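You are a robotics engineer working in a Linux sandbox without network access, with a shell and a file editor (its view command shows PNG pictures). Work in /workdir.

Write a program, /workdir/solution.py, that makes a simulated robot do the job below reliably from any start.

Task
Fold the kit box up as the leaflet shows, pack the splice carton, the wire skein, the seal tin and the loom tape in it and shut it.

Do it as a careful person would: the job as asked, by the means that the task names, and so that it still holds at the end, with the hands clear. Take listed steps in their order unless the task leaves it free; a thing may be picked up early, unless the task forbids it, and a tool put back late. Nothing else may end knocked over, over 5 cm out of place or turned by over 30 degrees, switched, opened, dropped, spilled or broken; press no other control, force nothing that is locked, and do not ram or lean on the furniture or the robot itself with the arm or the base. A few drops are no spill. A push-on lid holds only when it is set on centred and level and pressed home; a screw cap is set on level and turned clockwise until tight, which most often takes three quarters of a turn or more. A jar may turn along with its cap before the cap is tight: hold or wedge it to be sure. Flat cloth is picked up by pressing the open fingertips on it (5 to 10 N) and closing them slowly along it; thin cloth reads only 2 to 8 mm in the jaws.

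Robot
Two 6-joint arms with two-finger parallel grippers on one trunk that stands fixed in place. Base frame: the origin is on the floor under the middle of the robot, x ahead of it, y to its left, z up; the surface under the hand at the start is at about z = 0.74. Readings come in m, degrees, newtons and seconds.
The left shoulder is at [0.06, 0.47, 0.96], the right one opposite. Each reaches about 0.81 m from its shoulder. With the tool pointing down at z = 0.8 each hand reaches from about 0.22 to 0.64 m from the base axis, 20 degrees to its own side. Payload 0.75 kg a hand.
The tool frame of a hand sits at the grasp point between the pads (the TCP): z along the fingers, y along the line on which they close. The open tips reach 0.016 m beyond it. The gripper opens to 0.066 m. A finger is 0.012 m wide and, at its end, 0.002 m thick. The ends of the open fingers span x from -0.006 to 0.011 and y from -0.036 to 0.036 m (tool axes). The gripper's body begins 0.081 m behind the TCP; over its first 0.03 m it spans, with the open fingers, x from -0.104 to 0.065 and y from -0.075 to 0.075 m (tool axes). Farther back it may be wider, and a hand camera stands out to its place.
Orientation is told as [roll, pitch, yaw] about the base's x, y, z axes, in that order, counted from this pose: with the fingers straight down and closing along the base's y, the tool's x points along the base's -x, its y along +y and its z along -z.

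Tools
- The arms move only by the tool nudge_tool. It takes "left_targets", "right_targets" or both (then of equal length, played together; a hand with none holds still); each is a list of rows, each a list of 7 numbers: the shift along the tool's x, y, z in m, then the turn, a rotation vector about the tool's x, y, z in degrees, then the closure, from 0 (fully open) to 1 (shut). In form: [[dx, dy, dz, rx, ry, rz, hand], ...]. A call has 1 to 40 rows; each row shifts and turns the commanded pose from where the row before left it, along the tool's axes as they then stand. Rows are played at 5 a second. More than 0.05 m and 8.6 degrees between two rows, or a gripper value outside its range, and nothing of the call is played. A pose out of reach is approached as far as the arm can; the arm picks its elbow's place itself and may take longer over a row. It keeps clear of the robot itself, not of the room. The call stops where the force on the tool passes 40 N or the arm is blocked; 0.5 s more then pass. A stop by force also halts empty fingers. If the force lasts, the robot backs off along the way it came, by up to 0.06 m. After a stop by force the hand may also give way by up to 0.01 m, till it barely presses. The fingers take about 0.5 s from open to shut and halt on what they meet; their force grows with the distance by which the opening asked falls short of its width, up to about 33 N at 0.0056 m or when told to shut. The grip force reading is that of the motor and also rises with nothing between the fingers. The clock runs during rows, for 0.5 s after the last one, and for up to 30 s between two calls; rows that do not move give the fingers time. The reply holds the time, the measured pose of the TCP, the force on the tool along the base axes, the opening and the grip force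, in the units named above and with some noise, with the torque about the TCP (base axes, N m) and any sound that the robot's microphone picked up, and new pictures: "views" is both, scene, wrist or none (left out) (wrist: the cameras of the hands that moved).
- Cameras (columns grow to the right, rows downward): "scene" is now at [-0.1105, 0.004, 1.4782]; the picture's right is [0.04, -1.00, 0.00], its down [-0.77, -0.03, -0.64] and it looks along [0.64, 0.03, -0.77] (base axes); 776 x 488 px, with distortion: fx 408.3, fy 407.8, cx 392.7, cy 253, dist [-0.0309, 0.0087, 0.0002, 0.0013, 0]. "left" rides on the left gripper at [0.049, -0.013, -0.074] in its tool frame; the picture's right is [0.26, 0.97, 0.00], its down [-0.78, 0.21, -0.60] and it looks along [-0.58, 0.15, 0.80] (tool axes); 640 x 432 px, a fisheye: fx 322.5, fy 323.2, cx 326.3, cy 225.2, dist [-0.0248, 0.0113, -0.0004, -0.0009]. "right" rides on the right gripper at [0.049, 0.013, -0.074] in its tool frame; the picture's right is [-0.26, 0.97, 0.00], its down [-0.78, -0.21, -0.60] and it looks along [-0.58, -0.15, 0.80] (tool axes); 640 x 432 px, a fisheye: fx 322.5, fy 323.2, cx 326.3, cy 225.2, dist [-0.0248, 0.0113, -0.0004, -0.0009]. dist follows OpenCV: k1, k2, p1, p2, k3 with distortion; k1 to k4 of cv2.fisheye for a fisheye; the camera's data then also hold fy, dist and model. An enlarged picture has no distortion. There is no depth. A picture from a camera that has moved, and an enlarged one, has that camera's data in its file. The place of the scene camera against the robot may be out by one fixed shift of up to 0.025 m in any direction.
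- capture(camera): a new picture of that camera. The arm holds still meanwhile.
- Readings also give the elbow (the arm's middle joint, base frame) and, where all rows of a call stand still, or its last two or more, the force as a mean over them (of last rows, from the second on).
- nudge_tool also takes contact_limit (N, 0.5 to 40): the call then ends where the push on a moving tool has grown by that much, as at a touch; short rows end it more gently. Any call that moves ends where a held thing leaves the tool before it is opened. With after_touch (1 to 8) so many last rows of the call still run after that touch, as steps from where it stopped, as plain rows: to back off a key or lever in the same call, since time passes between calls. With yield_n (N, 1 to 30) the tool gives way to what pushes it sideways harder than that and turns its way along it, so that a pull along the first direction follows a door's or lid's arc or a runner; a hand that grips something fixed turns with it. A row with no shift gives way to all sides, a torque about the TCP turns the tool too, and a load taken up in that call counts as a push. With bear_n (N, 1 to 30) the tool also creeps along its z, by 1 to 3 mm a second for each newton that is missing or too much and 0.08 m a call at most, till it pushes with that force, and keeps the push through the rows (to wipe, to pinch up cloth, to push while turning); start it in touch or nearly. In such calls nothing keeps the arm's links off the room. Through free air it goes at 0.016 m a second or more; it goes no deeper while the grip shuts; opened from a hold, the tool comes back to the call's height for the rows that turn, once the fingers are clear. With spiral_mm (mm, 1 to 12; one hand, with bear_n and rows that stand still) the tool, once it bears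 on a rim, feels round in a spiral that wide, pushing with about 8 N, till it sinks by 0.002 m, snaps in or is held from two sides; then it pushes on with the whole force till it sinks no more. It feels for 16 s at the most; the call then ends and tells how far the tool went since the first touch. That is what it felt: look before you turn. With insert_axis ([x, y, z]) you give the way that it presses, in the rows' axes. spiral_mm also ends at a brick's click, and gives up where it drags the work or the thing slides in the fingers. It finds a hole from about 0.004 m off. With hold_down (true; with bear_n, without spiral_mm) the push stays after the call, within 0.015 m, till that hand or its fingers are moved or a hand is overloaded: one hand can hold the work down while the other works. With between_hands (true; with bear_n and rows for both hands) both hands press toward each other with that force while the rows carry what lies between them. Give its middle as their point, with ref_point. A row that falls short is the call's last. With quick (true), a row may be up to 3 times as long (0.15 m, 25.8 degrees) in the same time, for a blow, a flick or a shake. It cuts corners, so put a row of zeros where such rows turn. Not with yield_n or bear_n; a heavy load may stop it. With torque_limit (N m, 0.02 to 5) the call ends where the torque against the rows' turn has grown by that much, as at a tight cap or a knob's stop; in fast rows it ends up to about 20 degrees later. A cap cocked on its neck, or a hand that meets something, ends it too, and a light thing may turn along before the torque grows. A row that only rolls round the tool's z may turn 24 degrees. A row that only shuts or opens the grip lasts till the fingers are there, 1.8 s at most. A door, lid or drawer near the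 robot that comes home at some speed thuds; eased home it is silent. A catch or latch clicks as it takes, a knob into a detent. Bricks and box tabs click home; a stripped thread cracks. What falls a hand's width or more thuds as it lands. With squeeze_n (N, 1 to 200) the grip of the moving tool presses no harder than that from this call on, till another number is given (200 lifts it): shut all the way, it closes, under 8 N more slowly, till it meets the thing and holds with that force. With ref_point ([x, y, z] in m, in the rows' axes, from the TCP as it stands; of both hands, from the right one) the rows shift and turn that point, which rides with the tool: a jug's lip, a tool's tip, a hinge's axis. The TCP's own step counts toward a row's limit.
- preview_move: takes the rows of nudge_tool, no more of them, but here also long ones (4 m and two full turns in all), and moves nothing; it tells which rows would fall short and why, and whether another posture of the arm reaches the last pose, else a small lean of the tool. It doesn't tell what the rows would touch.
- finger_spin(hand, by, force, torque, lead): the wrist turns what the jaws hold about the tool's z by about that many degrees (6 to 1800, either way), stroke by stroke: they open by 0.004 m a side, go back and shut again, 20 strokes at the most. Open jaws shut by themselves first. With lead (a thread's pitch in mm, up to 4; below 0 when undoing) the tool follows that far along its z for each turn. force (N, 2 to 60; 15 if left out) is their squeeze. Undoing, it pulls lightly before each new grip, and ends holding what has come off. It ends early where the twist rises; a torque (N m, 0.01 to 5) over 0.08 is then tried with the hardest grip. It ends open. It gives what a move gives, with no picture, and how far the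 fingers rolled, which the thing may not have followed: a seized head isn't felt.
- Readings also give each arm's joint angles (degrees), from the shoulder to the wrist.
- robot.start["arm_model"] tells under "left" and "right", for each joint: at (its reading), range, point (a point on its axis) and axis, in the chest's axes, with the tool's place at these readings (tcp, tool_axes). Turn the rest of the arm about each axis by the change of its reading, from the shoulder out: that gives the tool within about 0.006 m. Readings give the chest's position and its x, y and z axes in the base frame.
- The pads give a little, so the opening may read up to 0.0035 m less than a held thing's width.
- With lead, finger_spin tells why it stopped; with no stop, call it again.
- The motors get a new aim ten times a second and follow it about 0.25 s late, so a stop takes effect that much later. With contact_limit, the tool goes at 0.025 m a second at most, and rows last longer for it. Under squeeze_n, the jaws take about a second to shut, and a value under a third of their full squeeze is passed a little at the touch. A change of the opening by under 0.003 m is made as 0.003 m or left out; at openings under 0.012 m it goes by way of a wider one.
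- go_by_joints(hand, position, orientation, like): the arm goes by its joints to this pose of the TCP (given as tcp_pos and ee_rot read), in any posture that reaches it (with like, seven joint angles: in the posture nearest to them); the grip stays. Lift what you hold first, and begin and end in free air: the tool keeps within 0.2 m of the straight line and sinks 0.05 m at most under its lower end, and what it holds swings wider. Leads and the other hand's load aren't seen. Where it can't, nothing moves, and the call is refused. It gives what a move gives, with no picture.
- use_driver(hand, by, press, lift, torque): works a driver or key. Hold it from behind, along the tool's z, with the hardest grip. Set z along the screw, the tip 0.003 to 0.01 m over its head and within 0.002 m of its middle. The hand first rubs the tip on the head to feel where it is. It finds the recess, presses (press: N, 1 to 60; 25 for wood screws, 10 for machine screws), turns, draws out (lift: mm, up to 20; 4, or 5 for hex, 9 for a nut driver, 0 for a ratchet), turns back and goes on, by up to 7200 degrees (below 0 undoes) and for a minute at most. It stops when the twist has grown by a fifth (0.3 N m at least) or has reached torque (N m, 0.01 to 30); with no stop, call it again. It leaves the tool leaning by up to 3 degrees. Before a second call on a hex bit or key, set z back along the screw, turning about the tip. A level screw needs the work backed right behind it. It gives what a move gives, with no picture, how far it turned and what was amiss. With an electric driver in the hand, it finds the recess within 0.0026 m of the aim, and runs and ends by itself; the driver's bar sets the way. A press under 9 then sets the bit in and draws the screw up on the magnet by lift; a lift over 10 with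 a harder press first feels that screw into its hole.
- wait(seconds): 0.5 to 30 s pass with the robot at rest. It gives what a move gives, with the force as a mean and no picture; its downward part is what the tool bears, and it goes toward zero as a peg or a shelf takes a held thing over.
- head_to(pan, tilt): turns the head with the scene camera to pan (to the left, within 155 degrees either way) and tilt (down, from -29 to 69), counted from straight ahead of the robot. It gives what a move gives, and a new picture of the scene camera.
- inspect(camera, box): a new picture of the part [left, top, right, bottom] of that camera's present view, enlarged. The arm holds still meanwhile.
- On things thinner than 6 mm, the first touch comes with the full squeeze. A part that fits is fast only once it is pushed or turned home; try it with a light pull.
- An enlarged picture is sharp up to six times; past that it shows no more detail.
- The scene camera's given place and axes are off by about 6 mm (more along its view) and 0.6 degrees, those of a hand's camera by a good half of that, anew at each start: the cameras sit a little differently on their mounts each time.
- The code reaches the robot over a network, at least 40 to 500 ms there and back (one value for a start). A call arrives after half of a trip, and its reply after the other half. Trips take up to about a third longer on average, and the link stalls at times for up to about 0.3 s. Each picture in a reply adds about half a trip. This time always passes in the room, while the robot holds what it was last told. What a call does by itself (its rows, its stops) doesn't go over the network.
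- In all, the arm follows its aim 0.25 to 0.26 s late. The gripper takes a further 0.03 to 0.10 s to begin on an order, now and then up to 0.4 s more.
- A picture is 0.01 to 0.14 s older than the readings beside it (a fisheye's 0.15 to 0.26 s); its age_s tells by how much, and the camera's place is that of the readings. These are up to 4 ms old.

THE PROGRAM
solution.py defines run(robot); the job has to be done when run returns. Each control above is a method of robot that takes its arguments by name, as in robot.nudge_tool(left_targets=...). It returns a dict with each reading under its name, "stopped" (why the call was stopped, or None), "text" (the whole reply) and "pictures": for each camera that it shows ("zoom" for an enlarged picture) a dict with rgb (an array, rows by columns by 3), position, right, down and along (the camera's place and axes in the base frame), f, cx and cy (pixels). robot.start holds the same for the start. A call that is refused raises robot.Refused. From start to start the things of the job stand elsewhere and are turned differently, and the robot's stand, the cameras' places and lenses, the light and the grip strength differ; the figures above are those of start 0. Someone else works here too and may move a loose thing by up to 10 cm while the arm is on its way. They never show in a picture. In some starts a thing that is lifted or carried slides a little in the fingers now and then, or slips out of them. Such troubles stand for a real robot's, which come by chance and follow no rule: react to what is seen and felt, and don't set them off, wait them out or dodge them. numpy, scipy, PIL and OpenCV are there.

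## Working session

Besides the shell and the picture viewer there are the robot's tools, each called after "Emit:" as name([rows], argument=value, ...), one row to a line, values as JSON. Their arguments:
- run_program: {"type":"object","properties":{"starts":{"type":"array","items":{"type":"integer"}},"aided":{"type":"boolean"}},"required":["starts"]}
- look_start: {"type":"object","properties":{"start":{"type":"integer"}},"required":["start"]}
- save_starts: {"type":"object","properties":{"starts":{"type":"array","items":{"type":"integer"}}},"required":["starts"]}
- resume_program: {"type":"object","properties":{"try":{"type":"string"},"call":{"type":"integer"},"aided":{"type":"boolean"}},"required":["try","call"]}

Start 0 reads:
time_s: 0.0
left_tcp_pos: [0.3321, 0.1185, 1.0326]
left_ee_rot: [0.8, 0.6, -0.3]
left_wrist_force: [0.5, -0.7, -0.1]
left_torque: [0.02, 0.03, 0.02]
left_finger_gap: 0.0659
left_finger_force: 0.1
left_joint angles: [52.2, 17.7, 0.0, 71.4, 0.0, 91.9, 51.9]
left_elbow: [0.1509, 0.3531, 1.2278]
right_tcp_pos: [0.3434, -0.2372, 1.0743]
right_ee_rot: [-0.4, 0.7, 0.1]
right_wrist_force: [-0.4, -0.2, -0.4]
right_torque: [0.02, 0.05, -0.01]
right_finger_gap: 0.0659
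right_finger_force: 0.0
right_joint angles: [39.3, 2.1, 0.0, 84.8, 0.2, 94.0, 39.2]
right_elbow: [0.114, -0.4252, 1.2579]
chest position: [-0.0001, 0.0, 0.96]
chest axes: [[1.0, -0.0004, 0.0], [0.0004, 1.0, 0.0], [0.0, 0.0, 1.0]]
head pan, tilt: [2.3, 50.2]
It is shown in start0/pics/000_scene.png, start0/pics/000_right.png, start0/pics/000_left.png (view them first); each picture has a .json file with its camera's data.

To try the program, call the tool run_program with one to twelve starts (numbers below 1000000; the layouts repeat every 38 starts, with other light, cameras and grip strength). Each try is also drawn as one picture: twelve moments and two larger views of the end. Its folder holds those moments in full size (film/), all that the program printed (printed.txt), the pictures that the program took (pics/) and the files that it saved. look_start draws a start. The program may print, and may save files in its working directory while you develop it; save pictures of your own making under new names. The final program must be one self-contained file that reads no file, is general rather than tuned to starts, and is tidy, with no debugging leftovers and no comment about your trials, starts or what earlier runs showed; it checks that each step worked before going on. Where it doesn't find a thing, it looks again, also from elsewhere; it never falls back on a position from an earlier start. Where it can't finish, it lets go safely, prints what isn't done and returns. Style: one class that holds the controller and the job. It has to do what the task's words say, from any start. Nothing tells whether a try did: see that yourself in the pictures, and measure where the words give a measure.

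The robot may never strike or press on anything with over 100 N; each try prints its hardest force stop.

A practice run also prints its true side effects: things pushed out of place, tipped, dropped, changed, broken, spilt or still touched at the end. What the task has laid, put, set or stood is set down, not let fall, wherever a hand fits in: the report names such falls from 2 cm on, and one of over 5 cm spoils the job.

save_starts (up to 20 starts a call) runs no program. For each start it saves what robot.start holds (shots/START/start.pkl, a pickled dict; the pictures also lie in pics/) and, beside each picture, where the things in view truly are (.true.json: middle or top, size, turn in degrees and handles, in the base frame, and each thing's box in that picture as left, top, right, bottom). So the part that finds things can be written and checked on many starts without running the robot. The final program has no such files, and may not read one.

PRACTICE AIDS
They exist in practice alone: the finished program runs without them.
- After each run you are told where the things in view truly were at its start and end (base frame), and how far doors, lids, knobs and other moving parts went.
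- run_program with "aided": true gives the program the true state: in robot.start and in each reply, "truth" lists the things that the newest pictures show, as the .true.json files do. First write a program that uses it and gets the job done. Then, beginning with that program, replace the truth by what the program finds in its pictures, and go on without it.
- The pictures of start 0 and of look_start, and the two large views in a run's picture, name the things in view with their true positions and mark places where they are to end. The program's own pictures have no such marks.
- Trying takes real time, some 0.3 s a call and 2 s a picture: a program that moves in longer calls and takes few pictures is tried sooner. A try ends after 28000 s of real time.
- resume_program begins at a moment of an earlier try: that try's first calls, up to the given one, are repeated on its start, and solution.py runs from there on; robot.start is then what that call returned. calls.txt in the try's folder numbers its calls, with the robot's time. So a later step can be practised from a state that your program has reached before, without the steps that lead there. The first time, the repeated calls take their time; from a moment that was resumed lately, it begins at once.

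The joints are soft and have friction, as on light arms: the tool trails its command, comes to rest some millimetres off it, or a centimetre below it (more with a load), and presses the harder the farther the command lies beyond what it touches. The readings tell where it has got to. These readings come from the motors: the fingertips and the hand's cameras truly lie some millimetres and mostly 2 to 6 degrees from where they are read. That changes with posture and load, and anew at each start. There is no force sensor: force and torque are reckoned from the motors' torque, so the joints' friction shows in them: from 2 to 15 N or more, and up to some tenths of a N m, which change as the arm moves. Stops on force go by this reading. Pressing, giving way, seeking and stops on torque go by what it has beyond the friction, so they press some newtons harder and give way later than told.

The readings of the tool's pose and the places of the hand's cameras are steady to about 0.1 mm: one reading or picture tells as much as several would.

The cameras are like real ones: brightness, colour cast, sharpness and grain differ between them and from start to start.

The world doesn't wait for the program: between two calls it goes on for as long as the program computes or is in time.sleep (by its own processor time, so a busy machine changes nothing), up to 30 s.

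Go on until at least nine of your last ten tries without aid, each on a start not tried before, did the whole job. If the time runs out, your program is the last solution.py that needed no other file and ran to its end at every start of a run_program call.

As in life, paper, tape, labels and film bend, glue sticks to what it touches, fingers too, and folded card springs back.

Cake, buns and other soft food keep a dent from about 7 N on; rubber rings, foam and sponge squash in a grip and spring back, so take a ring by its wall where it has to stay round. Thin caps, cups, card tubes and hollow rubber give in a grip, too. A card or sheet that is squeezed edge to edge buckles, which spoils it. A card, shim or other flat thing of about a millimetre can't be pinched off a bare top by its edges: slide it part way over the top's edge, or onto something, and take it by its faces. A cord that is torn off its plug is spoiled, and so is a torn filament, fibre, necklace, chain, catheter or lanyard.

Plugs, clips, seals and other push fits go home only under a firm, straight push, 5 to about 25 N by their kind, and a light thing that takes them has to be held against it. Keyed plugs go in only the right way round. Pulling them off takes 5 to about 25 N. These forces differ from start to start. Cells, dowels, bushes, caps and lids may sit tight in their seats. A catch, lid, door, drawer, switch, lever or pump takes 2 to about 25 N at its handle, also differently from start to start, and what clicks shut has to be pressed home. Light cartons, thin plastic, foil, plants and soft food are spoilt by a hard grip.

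```bash
cd /workdir; ls -laR . | head -60; nproc; free -g; python3 -V
```

```text
.:
total 16
drwxr-xr-x  4 agent agent 4096 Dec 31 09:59 .
drwxr-xr-x 22 root  root  4096 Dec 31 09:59 ..
drwxr-xr-x  2 agent agent 4096 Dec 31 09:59 pics
drwxr-xr-x  3 agent agent 4096 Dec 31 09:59 start0

./pics:
total 8
drwxr-xr-x 2 agent agent 4096 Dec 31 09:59 .
drwxr-xr-x 4 agent agent 4096 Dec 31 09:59 ..

./start0:
total 12
drwxr-xr-x 3 agent agent 4096 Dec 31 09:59 .
drwxr-xr-x 4 agent agent 4096 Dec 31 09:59 ..
drwxr-xr-x 2 agent agent 4096 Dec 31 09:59 pics

./start0/pics:
total 1328
drwxr-xr-x 2 agent agent   4096 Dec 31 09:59 .
drwxr-xr-x 3 agent agent   4096 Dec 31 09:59 ..
-rw-r--r-- 1 agent agent    276 Jan  1  1970 000_left.json
-rw-r--r-- 1 agent agent 336845 Jan  1  1970 000_left.png
-rw-r--r-- 1 agent agent    278 Jan  1  1970 000_right.json
-rw-r--r-- 1 agent agent 409831 Jan  1  1970 000_right.png
-rw-r--r-- 1 agent agent    274 Jan  1  1970 000_scene.json
-rw-r--r-- 1 agent agent 584863 Jan  1  1970 000_scene.png
2
               total        used        free      shared  buff/cache   available
Mem:               3           0           3           0           0           3
Swap:              0           0           0
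Python 3.13.15
```

View /workdir/start0/pics/000_scene.png

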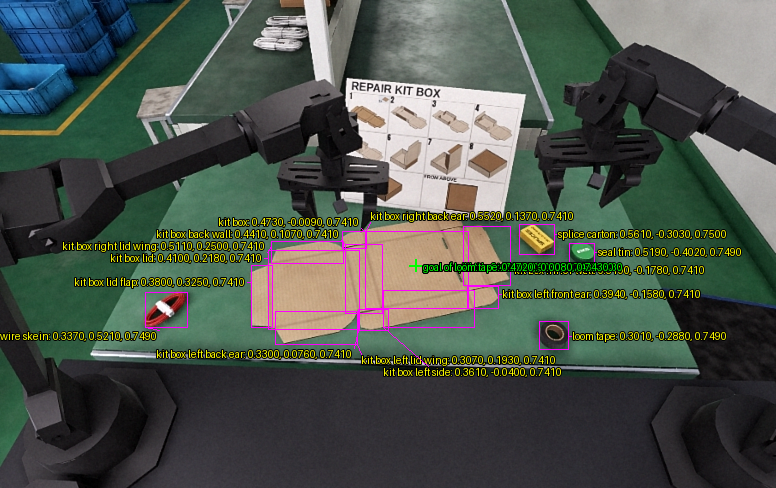

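View /workdir/start0/pics/000_right.png

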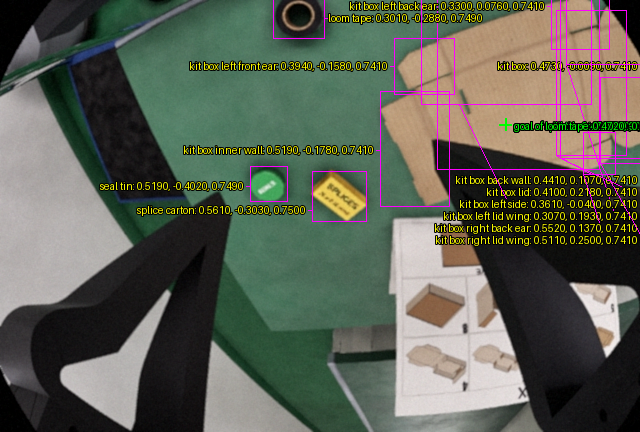

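View /workdir/start0/pics/000_left.png

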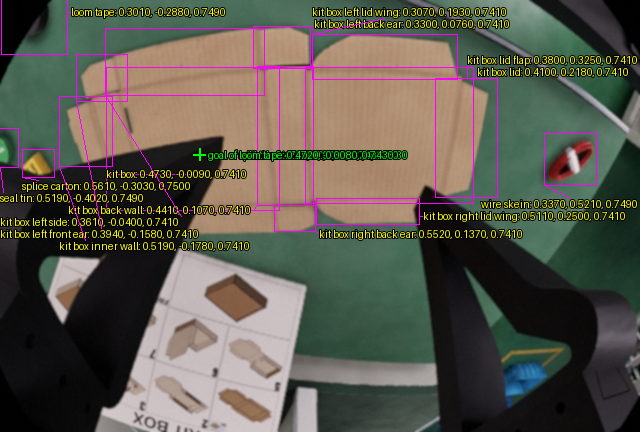

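Emit:
save_starts(starts=[0,1,2,3,4,5,6,7,8,9,10,11,12,13,14,15,16,17,18,19])

```text
shots/0: start.pkl, pics/000_scene.true.json, pics/000_right.true.json, pics/000_left.true.json
shots/1: start.pkl, pics/000_scene.true.json, pics/000_right.true.json, pics/000_left.true.json
shots/2: start.pkl, pics/000_scene.true.json, pics/000_right.true.json, pics/000_left.true.json
shots/3: start.pkl, pics/000_scene.true.json, pics/000_right.true.json, pics/000_left.true.json
shots/4: start.pkl, pics/000_scene.true.json, pics/000_right.true.json, pics/000_left.true.json
shots/5: start.pkl, pics/000_scene.true.json, pics/000_right.true.json, pics/000_left.true.json
shots/6: start.pkl, pics/000_scene.true.json, pics/000_right.true.json, pics/000_left.true.json
shots/7: start.pkl, pics/000_scene.true.json, pics/000_right.true.json, pics/000_left.true.json
shots/8: start.pkl, pics/000_scene.true.json, pics/000_right.true.json, pics/000_left.true.json
shots/9: start.pkl, pics/000_scene.true.json, pics/000_right.true.json, pics/000_left.true.json
shots/10: start.pkl, pics/000_scene.true.json, pics/000_right.true.json, pics/000_left.true.json
shots/11: start.pkl, pics/000_scene.true.json, pics/000_right.true.json, pics/000_left.true.json
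shots/12: start.pkl, pics/000_scene.true.json, pics/000_right.true.json, pics/000_left.true.json
shots/13: start.pkl, pics/000_scene.true.json, pics/000_right.true.json, pics/000_left.true.json
shots/14: start.pkl, pics/000_scene.true.json, pics/000_right.true.json, pics/000_left.true.json
shots/15: start.pkl, pics/000_scene.true.json, pics/000_right.true.json, pics/000_left.true.json
shots/16: start.pkl, pics/000_scene.true.json, pics/000_right.true.json, pics/000_left.true.json
shots/17: start.pkl, pics/000_scene.true.json, pics/000_right.true.json, pics/000_left.true.json
shots/18: start.pkl, pics/000_scene.true.json, pics/000_right.true.json, pics/000_left.true.json
shots/19: start.pkl, pics/000_scene.true.json, pics/000_right.true.json, pics/000_left.true.json
```

```bash
cd /workdir; cat start0/pics/*.json; ls -R shots | head -40
```

```text
{"position": [0.2839, 0.1055, 1.1069], "right": [-0.2501, 0.9681, 0.0161], "down": [0.7825, 0.1924, 0.5922], "along": [0.5702, 0.1608, -0.8056], "f": 322.5, "cx": 326.3, "cy": 225.2, "fy": 323.2, "dist": [-0.0248, 0.0113, -0.0004, -0.0009], "model": "fisheye", "age_s": 0.188}{"position": [0.2943, -0.2235, 1.1496], "right": [0.256, 0.9667, -0.0088], "down": [0.7828, -0.2019, 0.5885], "along": [0.5672, -0.1576, -0.8085], "f": 322.5, "cx": 326.3, "cy": 225.2, "fy": 323.2, "dist": [-0.0248, 0.0113, -0.0004, -0.0009], "model": "fisheye", "age_s": 0.213}{"position": [-0.1105, 0.004, 1.4782], "right": [0.04, -0.9992, 0.0], "down": [-0.7671, -0.0307, -0.6408], "along": [0.6402, 0.0256, -0.7677], "f": 408.3, "cx": 392.7, "cy": 253.0, "fy": 407.8, "dist": [-0.0309, 0.0087, 0.0002, 0.0013, 0], "model": "radial", "age_s": 0.108}shots:
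0
1
10
11
12
13
14
15
16
17
18
19
2
3
4
5
6
7
8
9

shots/0:
pics
start.pkl

shots/0/pics:
000_left.json
000_left.png
000_left.true.json
000_right.json
000_right.png
000_right.true.json
000_scene.json
000_scene.png
000_scene.true.json

shots/1:
pics
start.pkl
```

```bash
cd /workdir; cat shots/0/pics/000_scene.true.json; python3 -c "
import pickle
d=pickle.load(open('shots/0/start.pkl','rb'))
for k,v in d.items():
    if k=='pictures':
        for c,p in v.items(): print(c,{a:(b if a!='rgb' else b.shape) for a,b in p.items()})
    else: print(k,repr(v))
"
```

```text
{"time_s": 0.0, "things": [{"name": "kit box", "centre": [0.473, -0.009, 0.741], "size": [0.183, 0.193, 0.003], "yaw": 15.0, "tilt": 0, "foot_top_z": [0.74, 0.743], "box": [365, 231, 468, 308]}, {"name": "splice carton", "centre": [0.561, -0.303, 0.75], "size": [0.07, 0.042, 0.02], "yaw": 34.0, "tilt": 0, "foot_top_z": [0.74, 0.76], "box": [519, 224, 554, 254]}, {"name": "kit box inside", "top": [0.472, -0.008, 0.743], "size": [0.156, 0.156], "yaw": 15.0}, {"name": "wire skein", "centre": [0.337, 0.521, 0.749], "size": [0.1, 0.046, 0.018], "yaw": -33.0, "tilt": 0, "foot_top_z": [0.74, 0.758], "box": [145, 292, 187, 327]}, {"name": "seal tin", "centre": [0.519, -0.402, 0.749], "size": [0.051, 0.051, 0.019], "yaw": 112.0, "tilt": 0, "foot_top_z": [0.74, 0.759], "box": [569, 243, 594, 263]}, {"name": "loom tape", "centre": [0.301, -0.288, 0.749], "size": [0.054, 0.054, 0.019], "yaw": 76.0, "tilt": 0, "foot_top_z": [0.74, 0.759], "box": [539, 321, 568, 349]}, {"name": "kit box left back ear", "centre": [0.33, 0.076, 0.741], "handles": [[0.333, 0.098, 0.741]], "moves": "turns", "axis": [0.96, 0.27, 0.0], "pivot": [0.336, 0.05, 0.741], "now": 0.0, "shut_open": [90.0, 0.0], "box": [358, 309, 388, 330]}, {"name": "kit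 box left lid wing", "centre": [0.307, 0.193, 0.741], "handles": [[0.292, 0.2, 0.741]], "moves": "turns", "axis": [-0.27, 0.96, 0.0], "pivot": [0.326, 0.195, 0.741], "now": 0.0, "shut_open": [90.0, 0.0], "box": [275, 311, 357, 344]}, {"name": "kit box back wall", "centre": [0.441, 0.107, 0.741], "moves": "turns", "axis": [0.96, 0.27, 0.0], "pivot": [0.447, 0.084, 0.741], "now": -0.0, "shut_open": [90.0, 0.0], "box": [345, 244, 382, 313]}, {"name": "kit box lid", "centre": [0.41, 0.218, 0.741], "moves": "turns", "axis": [0.96, 0.27, 0.0], "pivot": [0.434, 0.13, 0.741], "now": 0.0, "shut_open": [90.0, 0.0], "box": [268, 250, 359, 329]}, {"name": "kit box left side", "centre": [0.361, -0.04, 0.741], "moves": "turns", "axis": [-0.27, 0.96, 0.0], "pivot": [0.385, -0.034, 0.741], "now": 0.0, "shut_open": [90.0, 0.0], "box": [383, 290, 474, 327]}, {"name": "kit box left front ear", "centre": [0.394, -0.158, 0.741], "handles": [[0.41, -0.177, 0.741]], "moves": "turns", "axis": [-0.96, -0.27, 0.0], "pivot": [0.386, -0.13, 0.741], "now": -0.0, "shut_open": [90.0, 0.0], "box": [467, 286, 498, 308]}, {"name": "kit box lid flap", "centre": [0.38, 0.325, 0.741], "handles": [[0.377, 0.337, 0.741]], "moves": "turns", "axis": [0.96, 0.27, 0.0], "pivot": [0.386, 0.306, 0.741], "now": 0.0, "shut_open": [90.0, 0.0], "box": [251, 265, 272, 327]}, {"name": "kit box right back ear", "centre": [0.552, 0.137, 0.741], "handles": [[0.543, 0.156, 0.741]], "moves": "turns", "axis": [0.96, 0.27, 0.0], "pivot": [0.56, 0.111, 0.741], "now": 0.0, "shut_open": [90.0, 0.0], "box": [342, 231, 366, 248]}, {"name": "kit box right lid wing", "centre": [0.511, 0.25, 0.741], "handles": [[0.521, 0.264, 0.741]], "moves": "turns", "axis": [0.27, -0.96, 0.0], "pivot": [0.494, 0.242, 0.741], "now": 0.0, "shut_open":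 [90.0, 0.0], "box": [271, 241, 343, 263]}, {"name": "kit box inner wall", "centre": [0.519, -0.178, 0.741], "handles": [[0.524, -0.193, 0.741]], "moves": "turns", "axis": [-0.96, -0.27, 0.0], "pivot": [0.513, -0.155, 0.741], "now": 0.0, "shut_open": [90.0, 0.0], "box": [463, 226, 510, 285]}]}stopped None
text 'time_s: 0.0\nleft_tcp_pos: [0.3321, 0.1185, 1.0326]\nleft_ee_rot: [0.8, 0.6, -0.3]\nleft_wrist_force: [0.5, -0.7, -0.1]\nleft_torque: [0.02, 0.03, 0.02]\nleft_finger_gap: 0.0659\nleft_finger_force: 0.1\nleft_joint angles: [52.2, 17.7, 0.0, 71.4, 0.0, 91.9, 51.9]\nleft_elbow: [0.1509, 0.3531, 1.2278]\nright_tcp_pos: [0.3434, -0.2372, 1.0743]\nright_ee_rot: [-0.4, 0.7, 0.1]\nright_wrist_force: [-0.4, -0.2, -0.4]\nright_torque: [0.02, 0.05, -0.01]\nright_finger_gap: 0.0659\nright_finger_force: 0.0\nright_joint angles: [39.3, 2.1, 0.0, 84.8, 0.2, 94.0, 39.2]\nright_elbow: [0.114, -0.4252, 1.2579]\nchest position: [-0.0001, 0.0, 0.96]\nchest axes: [[1.0, -0.0004, 0.0], [0.0004, 1.0, 0.0], [0.0, 0.0, 1.0]]\nhead pan, tilt: [2.3, 50.2]'
time_s 0.0
left_tcp_pos [0.3321, 0.1185, 1.0326]
left_ee_rot [0.8, 0.6, -0.3]
left_wrist_force [0.5, -0.7, -0.1]
left_torque [0.02, 0.03, 0.02]
left_finger_gap 0.0659
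left_finger_force 0.1
left_joint angles [52.2, 17.7, 0.0, 71.4, 0.0, 91.9, 51.9]
left_elbow [0.1509, 0.3531, 1.2278]
right_tcp_pos [0.3434, -0.2372, 1.0743]
right_ee_rot [-0.4, 0.7, 0.1]
right_wrist_force [-0.4, -0.2, -0.4]
right_torque [0.02, 0.05, -0.01]
right_finger_gap 0.0659
right_finger_force 0.0
right_joint angles [39.3, 2.1, 0.0, 84.8, 0.2, 94.0, 39.2]
right_elbow [0.114, -0.4252, 1.2579]
chest position [-0.0001, 0.0, 0.96]
chest axes [[1.0, -0.0004, 0.0], [0.0004, 1.0, 0.0], [0.0, 0.0, 1.0]]
head pan, tilt [2.3, 50.2]
scene {'position': array([-0.1105,  0.004 ,  1.4782]), 'right': array([ 0.04  , -0.9992,  0.    ]), 'down': array([-0.7671, -0.0307, -0.6408]), 'along': array([ 0.6402,  0.0256, -0.7677]), 'f': 408.3, 'cx': 392.7, 'cy': 253.0, 'fy': 407.8, 'dist': array([-0.0309,  0.0087,  0.0002,  0.0013,  0.    ]), 'model': 'radial', 'age_s': 0.108, 'rgb': (488, 776, 3)}
right {'position': array([ 0.2943, -0.2235,  1.1496]), 'right': array([ 0.256 ,  0.9667, -0.0088]), 'down': array([ 0.7828, -0.2019,  0.5885]), 'along': array([ 0.5672, -0.1576, -0.8085]), 'f': 322.5, 'cx': 326.3, 'cy': 225.2, 'fy': 323.2, 'dist': array([-0.0248,  0.0113, -0.0004, -0.0009]), 'model': 'fisheye', 'age_s': 0.213, 'rgb': (432, 640, 3)}
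left {'position': array([0.2839, 0.1055, 1.1069]), 'right': array([-0.2501,  0.9681,  0.0161]), 'down': array([0.7825, 0.1924, 0.5922]), 'along': array([ 0.5702,  0.1608, -0.8056]), 'f': 322.5, 'cx': 326.3, 'cy': 225.2, 'fy': 323.2, 'dist': array([-0.0248,  0.0113, -0.0004, -0.0009]), 'model': 'fisheye', 'age_s': 0.188, 'rgb': (432, 640, 3)}
arm_model {'left': {'at': [52.24, 17.69, 0.0, 71.41, 0.02, 91.87, 51.95], 'range': [[-175.0, 175.0], [-104.0, 70.0], [0.0, 0.0], [2.0, 178.0], [-175.0, 175.0], [-105.0, 126.0], [-175.0, 175.0]], 'point': [[0.06, 0.47, -0.0481], [0.06, 0.47, 0.0], [0.06, 0.47, 0.0], [0.1505, 0.3531, 0.2677], [0.273, 0.195, 0.2709], [0.3342, 0.1159, 0.2724], [0.3331, 0.1173, 0.1677]], 'axis': [[0.0, 0.0, -1.0], [0.7906, 0.6123, 0.0], [0.0, 0.0, 0.0], [0.7906, 0.6123, 0.0], [-0.6122, 0.7905, -0.0157], [0.7906, 0.6123, -0.0003], [0.0106, -0.0132, 0.9999]], 'slides': [False, False, False, False, False, False, False], 'tcp': [0.3322, 0.1185, 0.0727], 'tool_axes': [[-0.9999, 0.0044, 0.0098], [0.0045, 0.9999, 0.0131], [-0.0098, 0.0132, -0.9999]]}, 'right': {'at': [39.35, 2.06, 0.0, 84.81, 0.17, 93.98, 39.22], 'range': [[-175.0, 175.0], [-104.0, 70.0], [0.0, 0.0], [2.0, 178.0], [-175.0, 175.0], [-105.0, 126.0], [-175.0, 175.0]], 'point': [[0.06, -0.47, -0.048], [0.06, -0.47, 0.0], [0.06, -0.47, 0.0], [0.1143, -0.4254, 0.2977], [0.2688, -0.2988, 0.3086], [0.346, -0.2355, 0.3141], [0.3446, -0.2363, 0.2093]], 'axis': [[0.0, 0.0, 1.0], [-0.634, 0.7733, 0.0], [0.0, 0.0, 0.0], [-0.634, 0.7733, 0.0], [0.7721, 0.6331, 0.0546], [-0.6342, 0.7732, 0.003], [-0.0134, -0.0071, -0.9999]], 'slides': [False, False, False, False, False, False, False], 'tcp': [0.3434, -0.2369, 0.1143], 'tool_axes': [[-0.9999, -0.0016, 0.0126], [-0.0017, 1.0, -0.0071], [-0.0126, -0.0071, -0.9999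]]}}
```

Emit:
save_starts(starts=[20,21,22,23,24,25,26,27,28,29,30,31,32,33,34,35,36,37])

```text
shots/20: start.pkl, pics/000_scene.true.json, pics/000_right.true.json, pics/000_left.true.json
shots/21: start.pkl, pics/000_scene.true.json, pics/000_right.true.json, pics/000_left.true.json
shots/22: start.pkl, pics/000_scene.true.json, pics/000_right.true.json, pics/000_left.true.json
shots/23: start.pkl, pics/000_scene.true.json, pics/000_right.true.json, pics/000_left.true.json
shots/24: start.pkl, pics/000_scene.true.json, pics/000_right.true.json, pics/000_left.true.json
shots/25: start.pkl, pics/000_scene.true.json, pics/000_right.true.json, pics/000_left.true.json
shots/26: start.pkl, pics/000_scene.true.json, pics/000_right.true.json, pics/000_left.true.json
shots/27: start.pkl, pics/000_scene.true.json, pics/000_right.true.json, pics/000_left.true.json
shots/28: start.pkl, pics/000_scene.true.json, pics/000_right.true.json, pics/000_left.true.json
shots/29: start.pkl, pics/000_scene.true.json, pics/000_right.true.json, pics/000_left.true.json
shots/30: start.pkl, pics/000_scene.true.json, pics/000_right.true.json, pics/000_left.true.json
shots/31: start.pkl, pics/000_scene.true.json, pics/000_right.true.json, pics/000_left.true.json
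shots/32: start.pkl, pics/000_scene.true.json, pics/000_right.true.json, pics/000_left.true.json
shots/33: start.pkl, pics/000_scene.true.json, pics/000_right.true.json, pics/000_left.true.json
shots/34: start.pkl, pics/000_scene.true.json, pics/000_right.true.json, pics/000_left.true.json
shots/35: start.pkl, pics/000_scene.true.json, pics/000_right.true.json, pics/000_left.true.json
shots/36: start.pkl, pics/000_scene.true.json, pics/000_right.true.json, pics/000_left.true.json
shots/37: start.pkl, pics/000_scene.true.json, pics/000_right.true.json, pics/000_left.true.json
```

```bash
cd /workdir; mkdir -p dev; cat > dev/layouts.py <<'E'
import json,glob,pickle
for s in range(38):
    th={}
    for c in ['scene','left','right']:
        for t in json.load(open(f'shots/{s}/pics/000_{c}.true.json'))['things']: th[t['name']]=t
    d=pickle.load(open(f'shots/{s}/start.pkl','rb'))
    b=th['kit box']
    print(s,'box',b['centre'],b['size'],b['yaw'],'in',th.get('kit box inside',{}).get('size'),'lid',th['kit box lid']['centre'][:2],'|',*[(n[:6],th[n]['centre'][:2],th[n]['yaw']) if n in th else (n,None) for n in ['splice carton','wire skein','seal tin','loom tape']])
    print('     ',[th[n]['size'] for n in ['splice carton','wire skein','seal tin','loom tape'] if n in th],[n for n in th if not n.startswith('kit box') and n not in ['splice carton','wire skein','seal tin','loom tape']], d['chest position'],d['chest axes'][0])
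E
python3 dev/layouts.py
python3 -c "
from PIL import Image
W=Image.new('RGB',(776*2,488*3))
for i in range(6):
    W.paste(Image.open(f'shots/{i}/pics/000_scene.png'),(776*(i%2),488*(i//2)))
W.save('dev/m.png')
"
```

```text
0 box [0.473, -0.009, 0.741] [0.183, 0.193, 0.003] 15.0 in [0.156, 0.156] lid [0.41, 0.218] | ('splice', [0.561, -0.303], 34.0) ('wire s', [0.337, 0.521], -33.0) ('seal t', [0.519, -0.402], 112.0) ('loom t', [0.301, -0.288], 76.0)
      [[0.07, 0.042, 0.02], [0.1, 0.046, 0.018], [0.051, 0.051, 0.019], [0.054, 0.054, 0.019]] [] [-0.0001, 0.0, 0.96] [1.0, -0.0004, 0.0]Traceback (most recent call last):
  File "/workdir/dev/layouts.py", line 8, in <module>
    print(s,'box',b['centre'],b['size'],b['yaw'],'in',th.get('kit box inside',{}).get('size'),'lid',th['kit box lid']['centre'][:2],'|',*[(n[:6],th[n]['centre'][:2],th[n]['yaw']) if n in th else (n,None) for n in ['splice carton','wire skein','seal tin','loom tape']])
                                                                                                    ~~^^^^^^^^^^^^^^^
KeyError: 'kit box lid'
```

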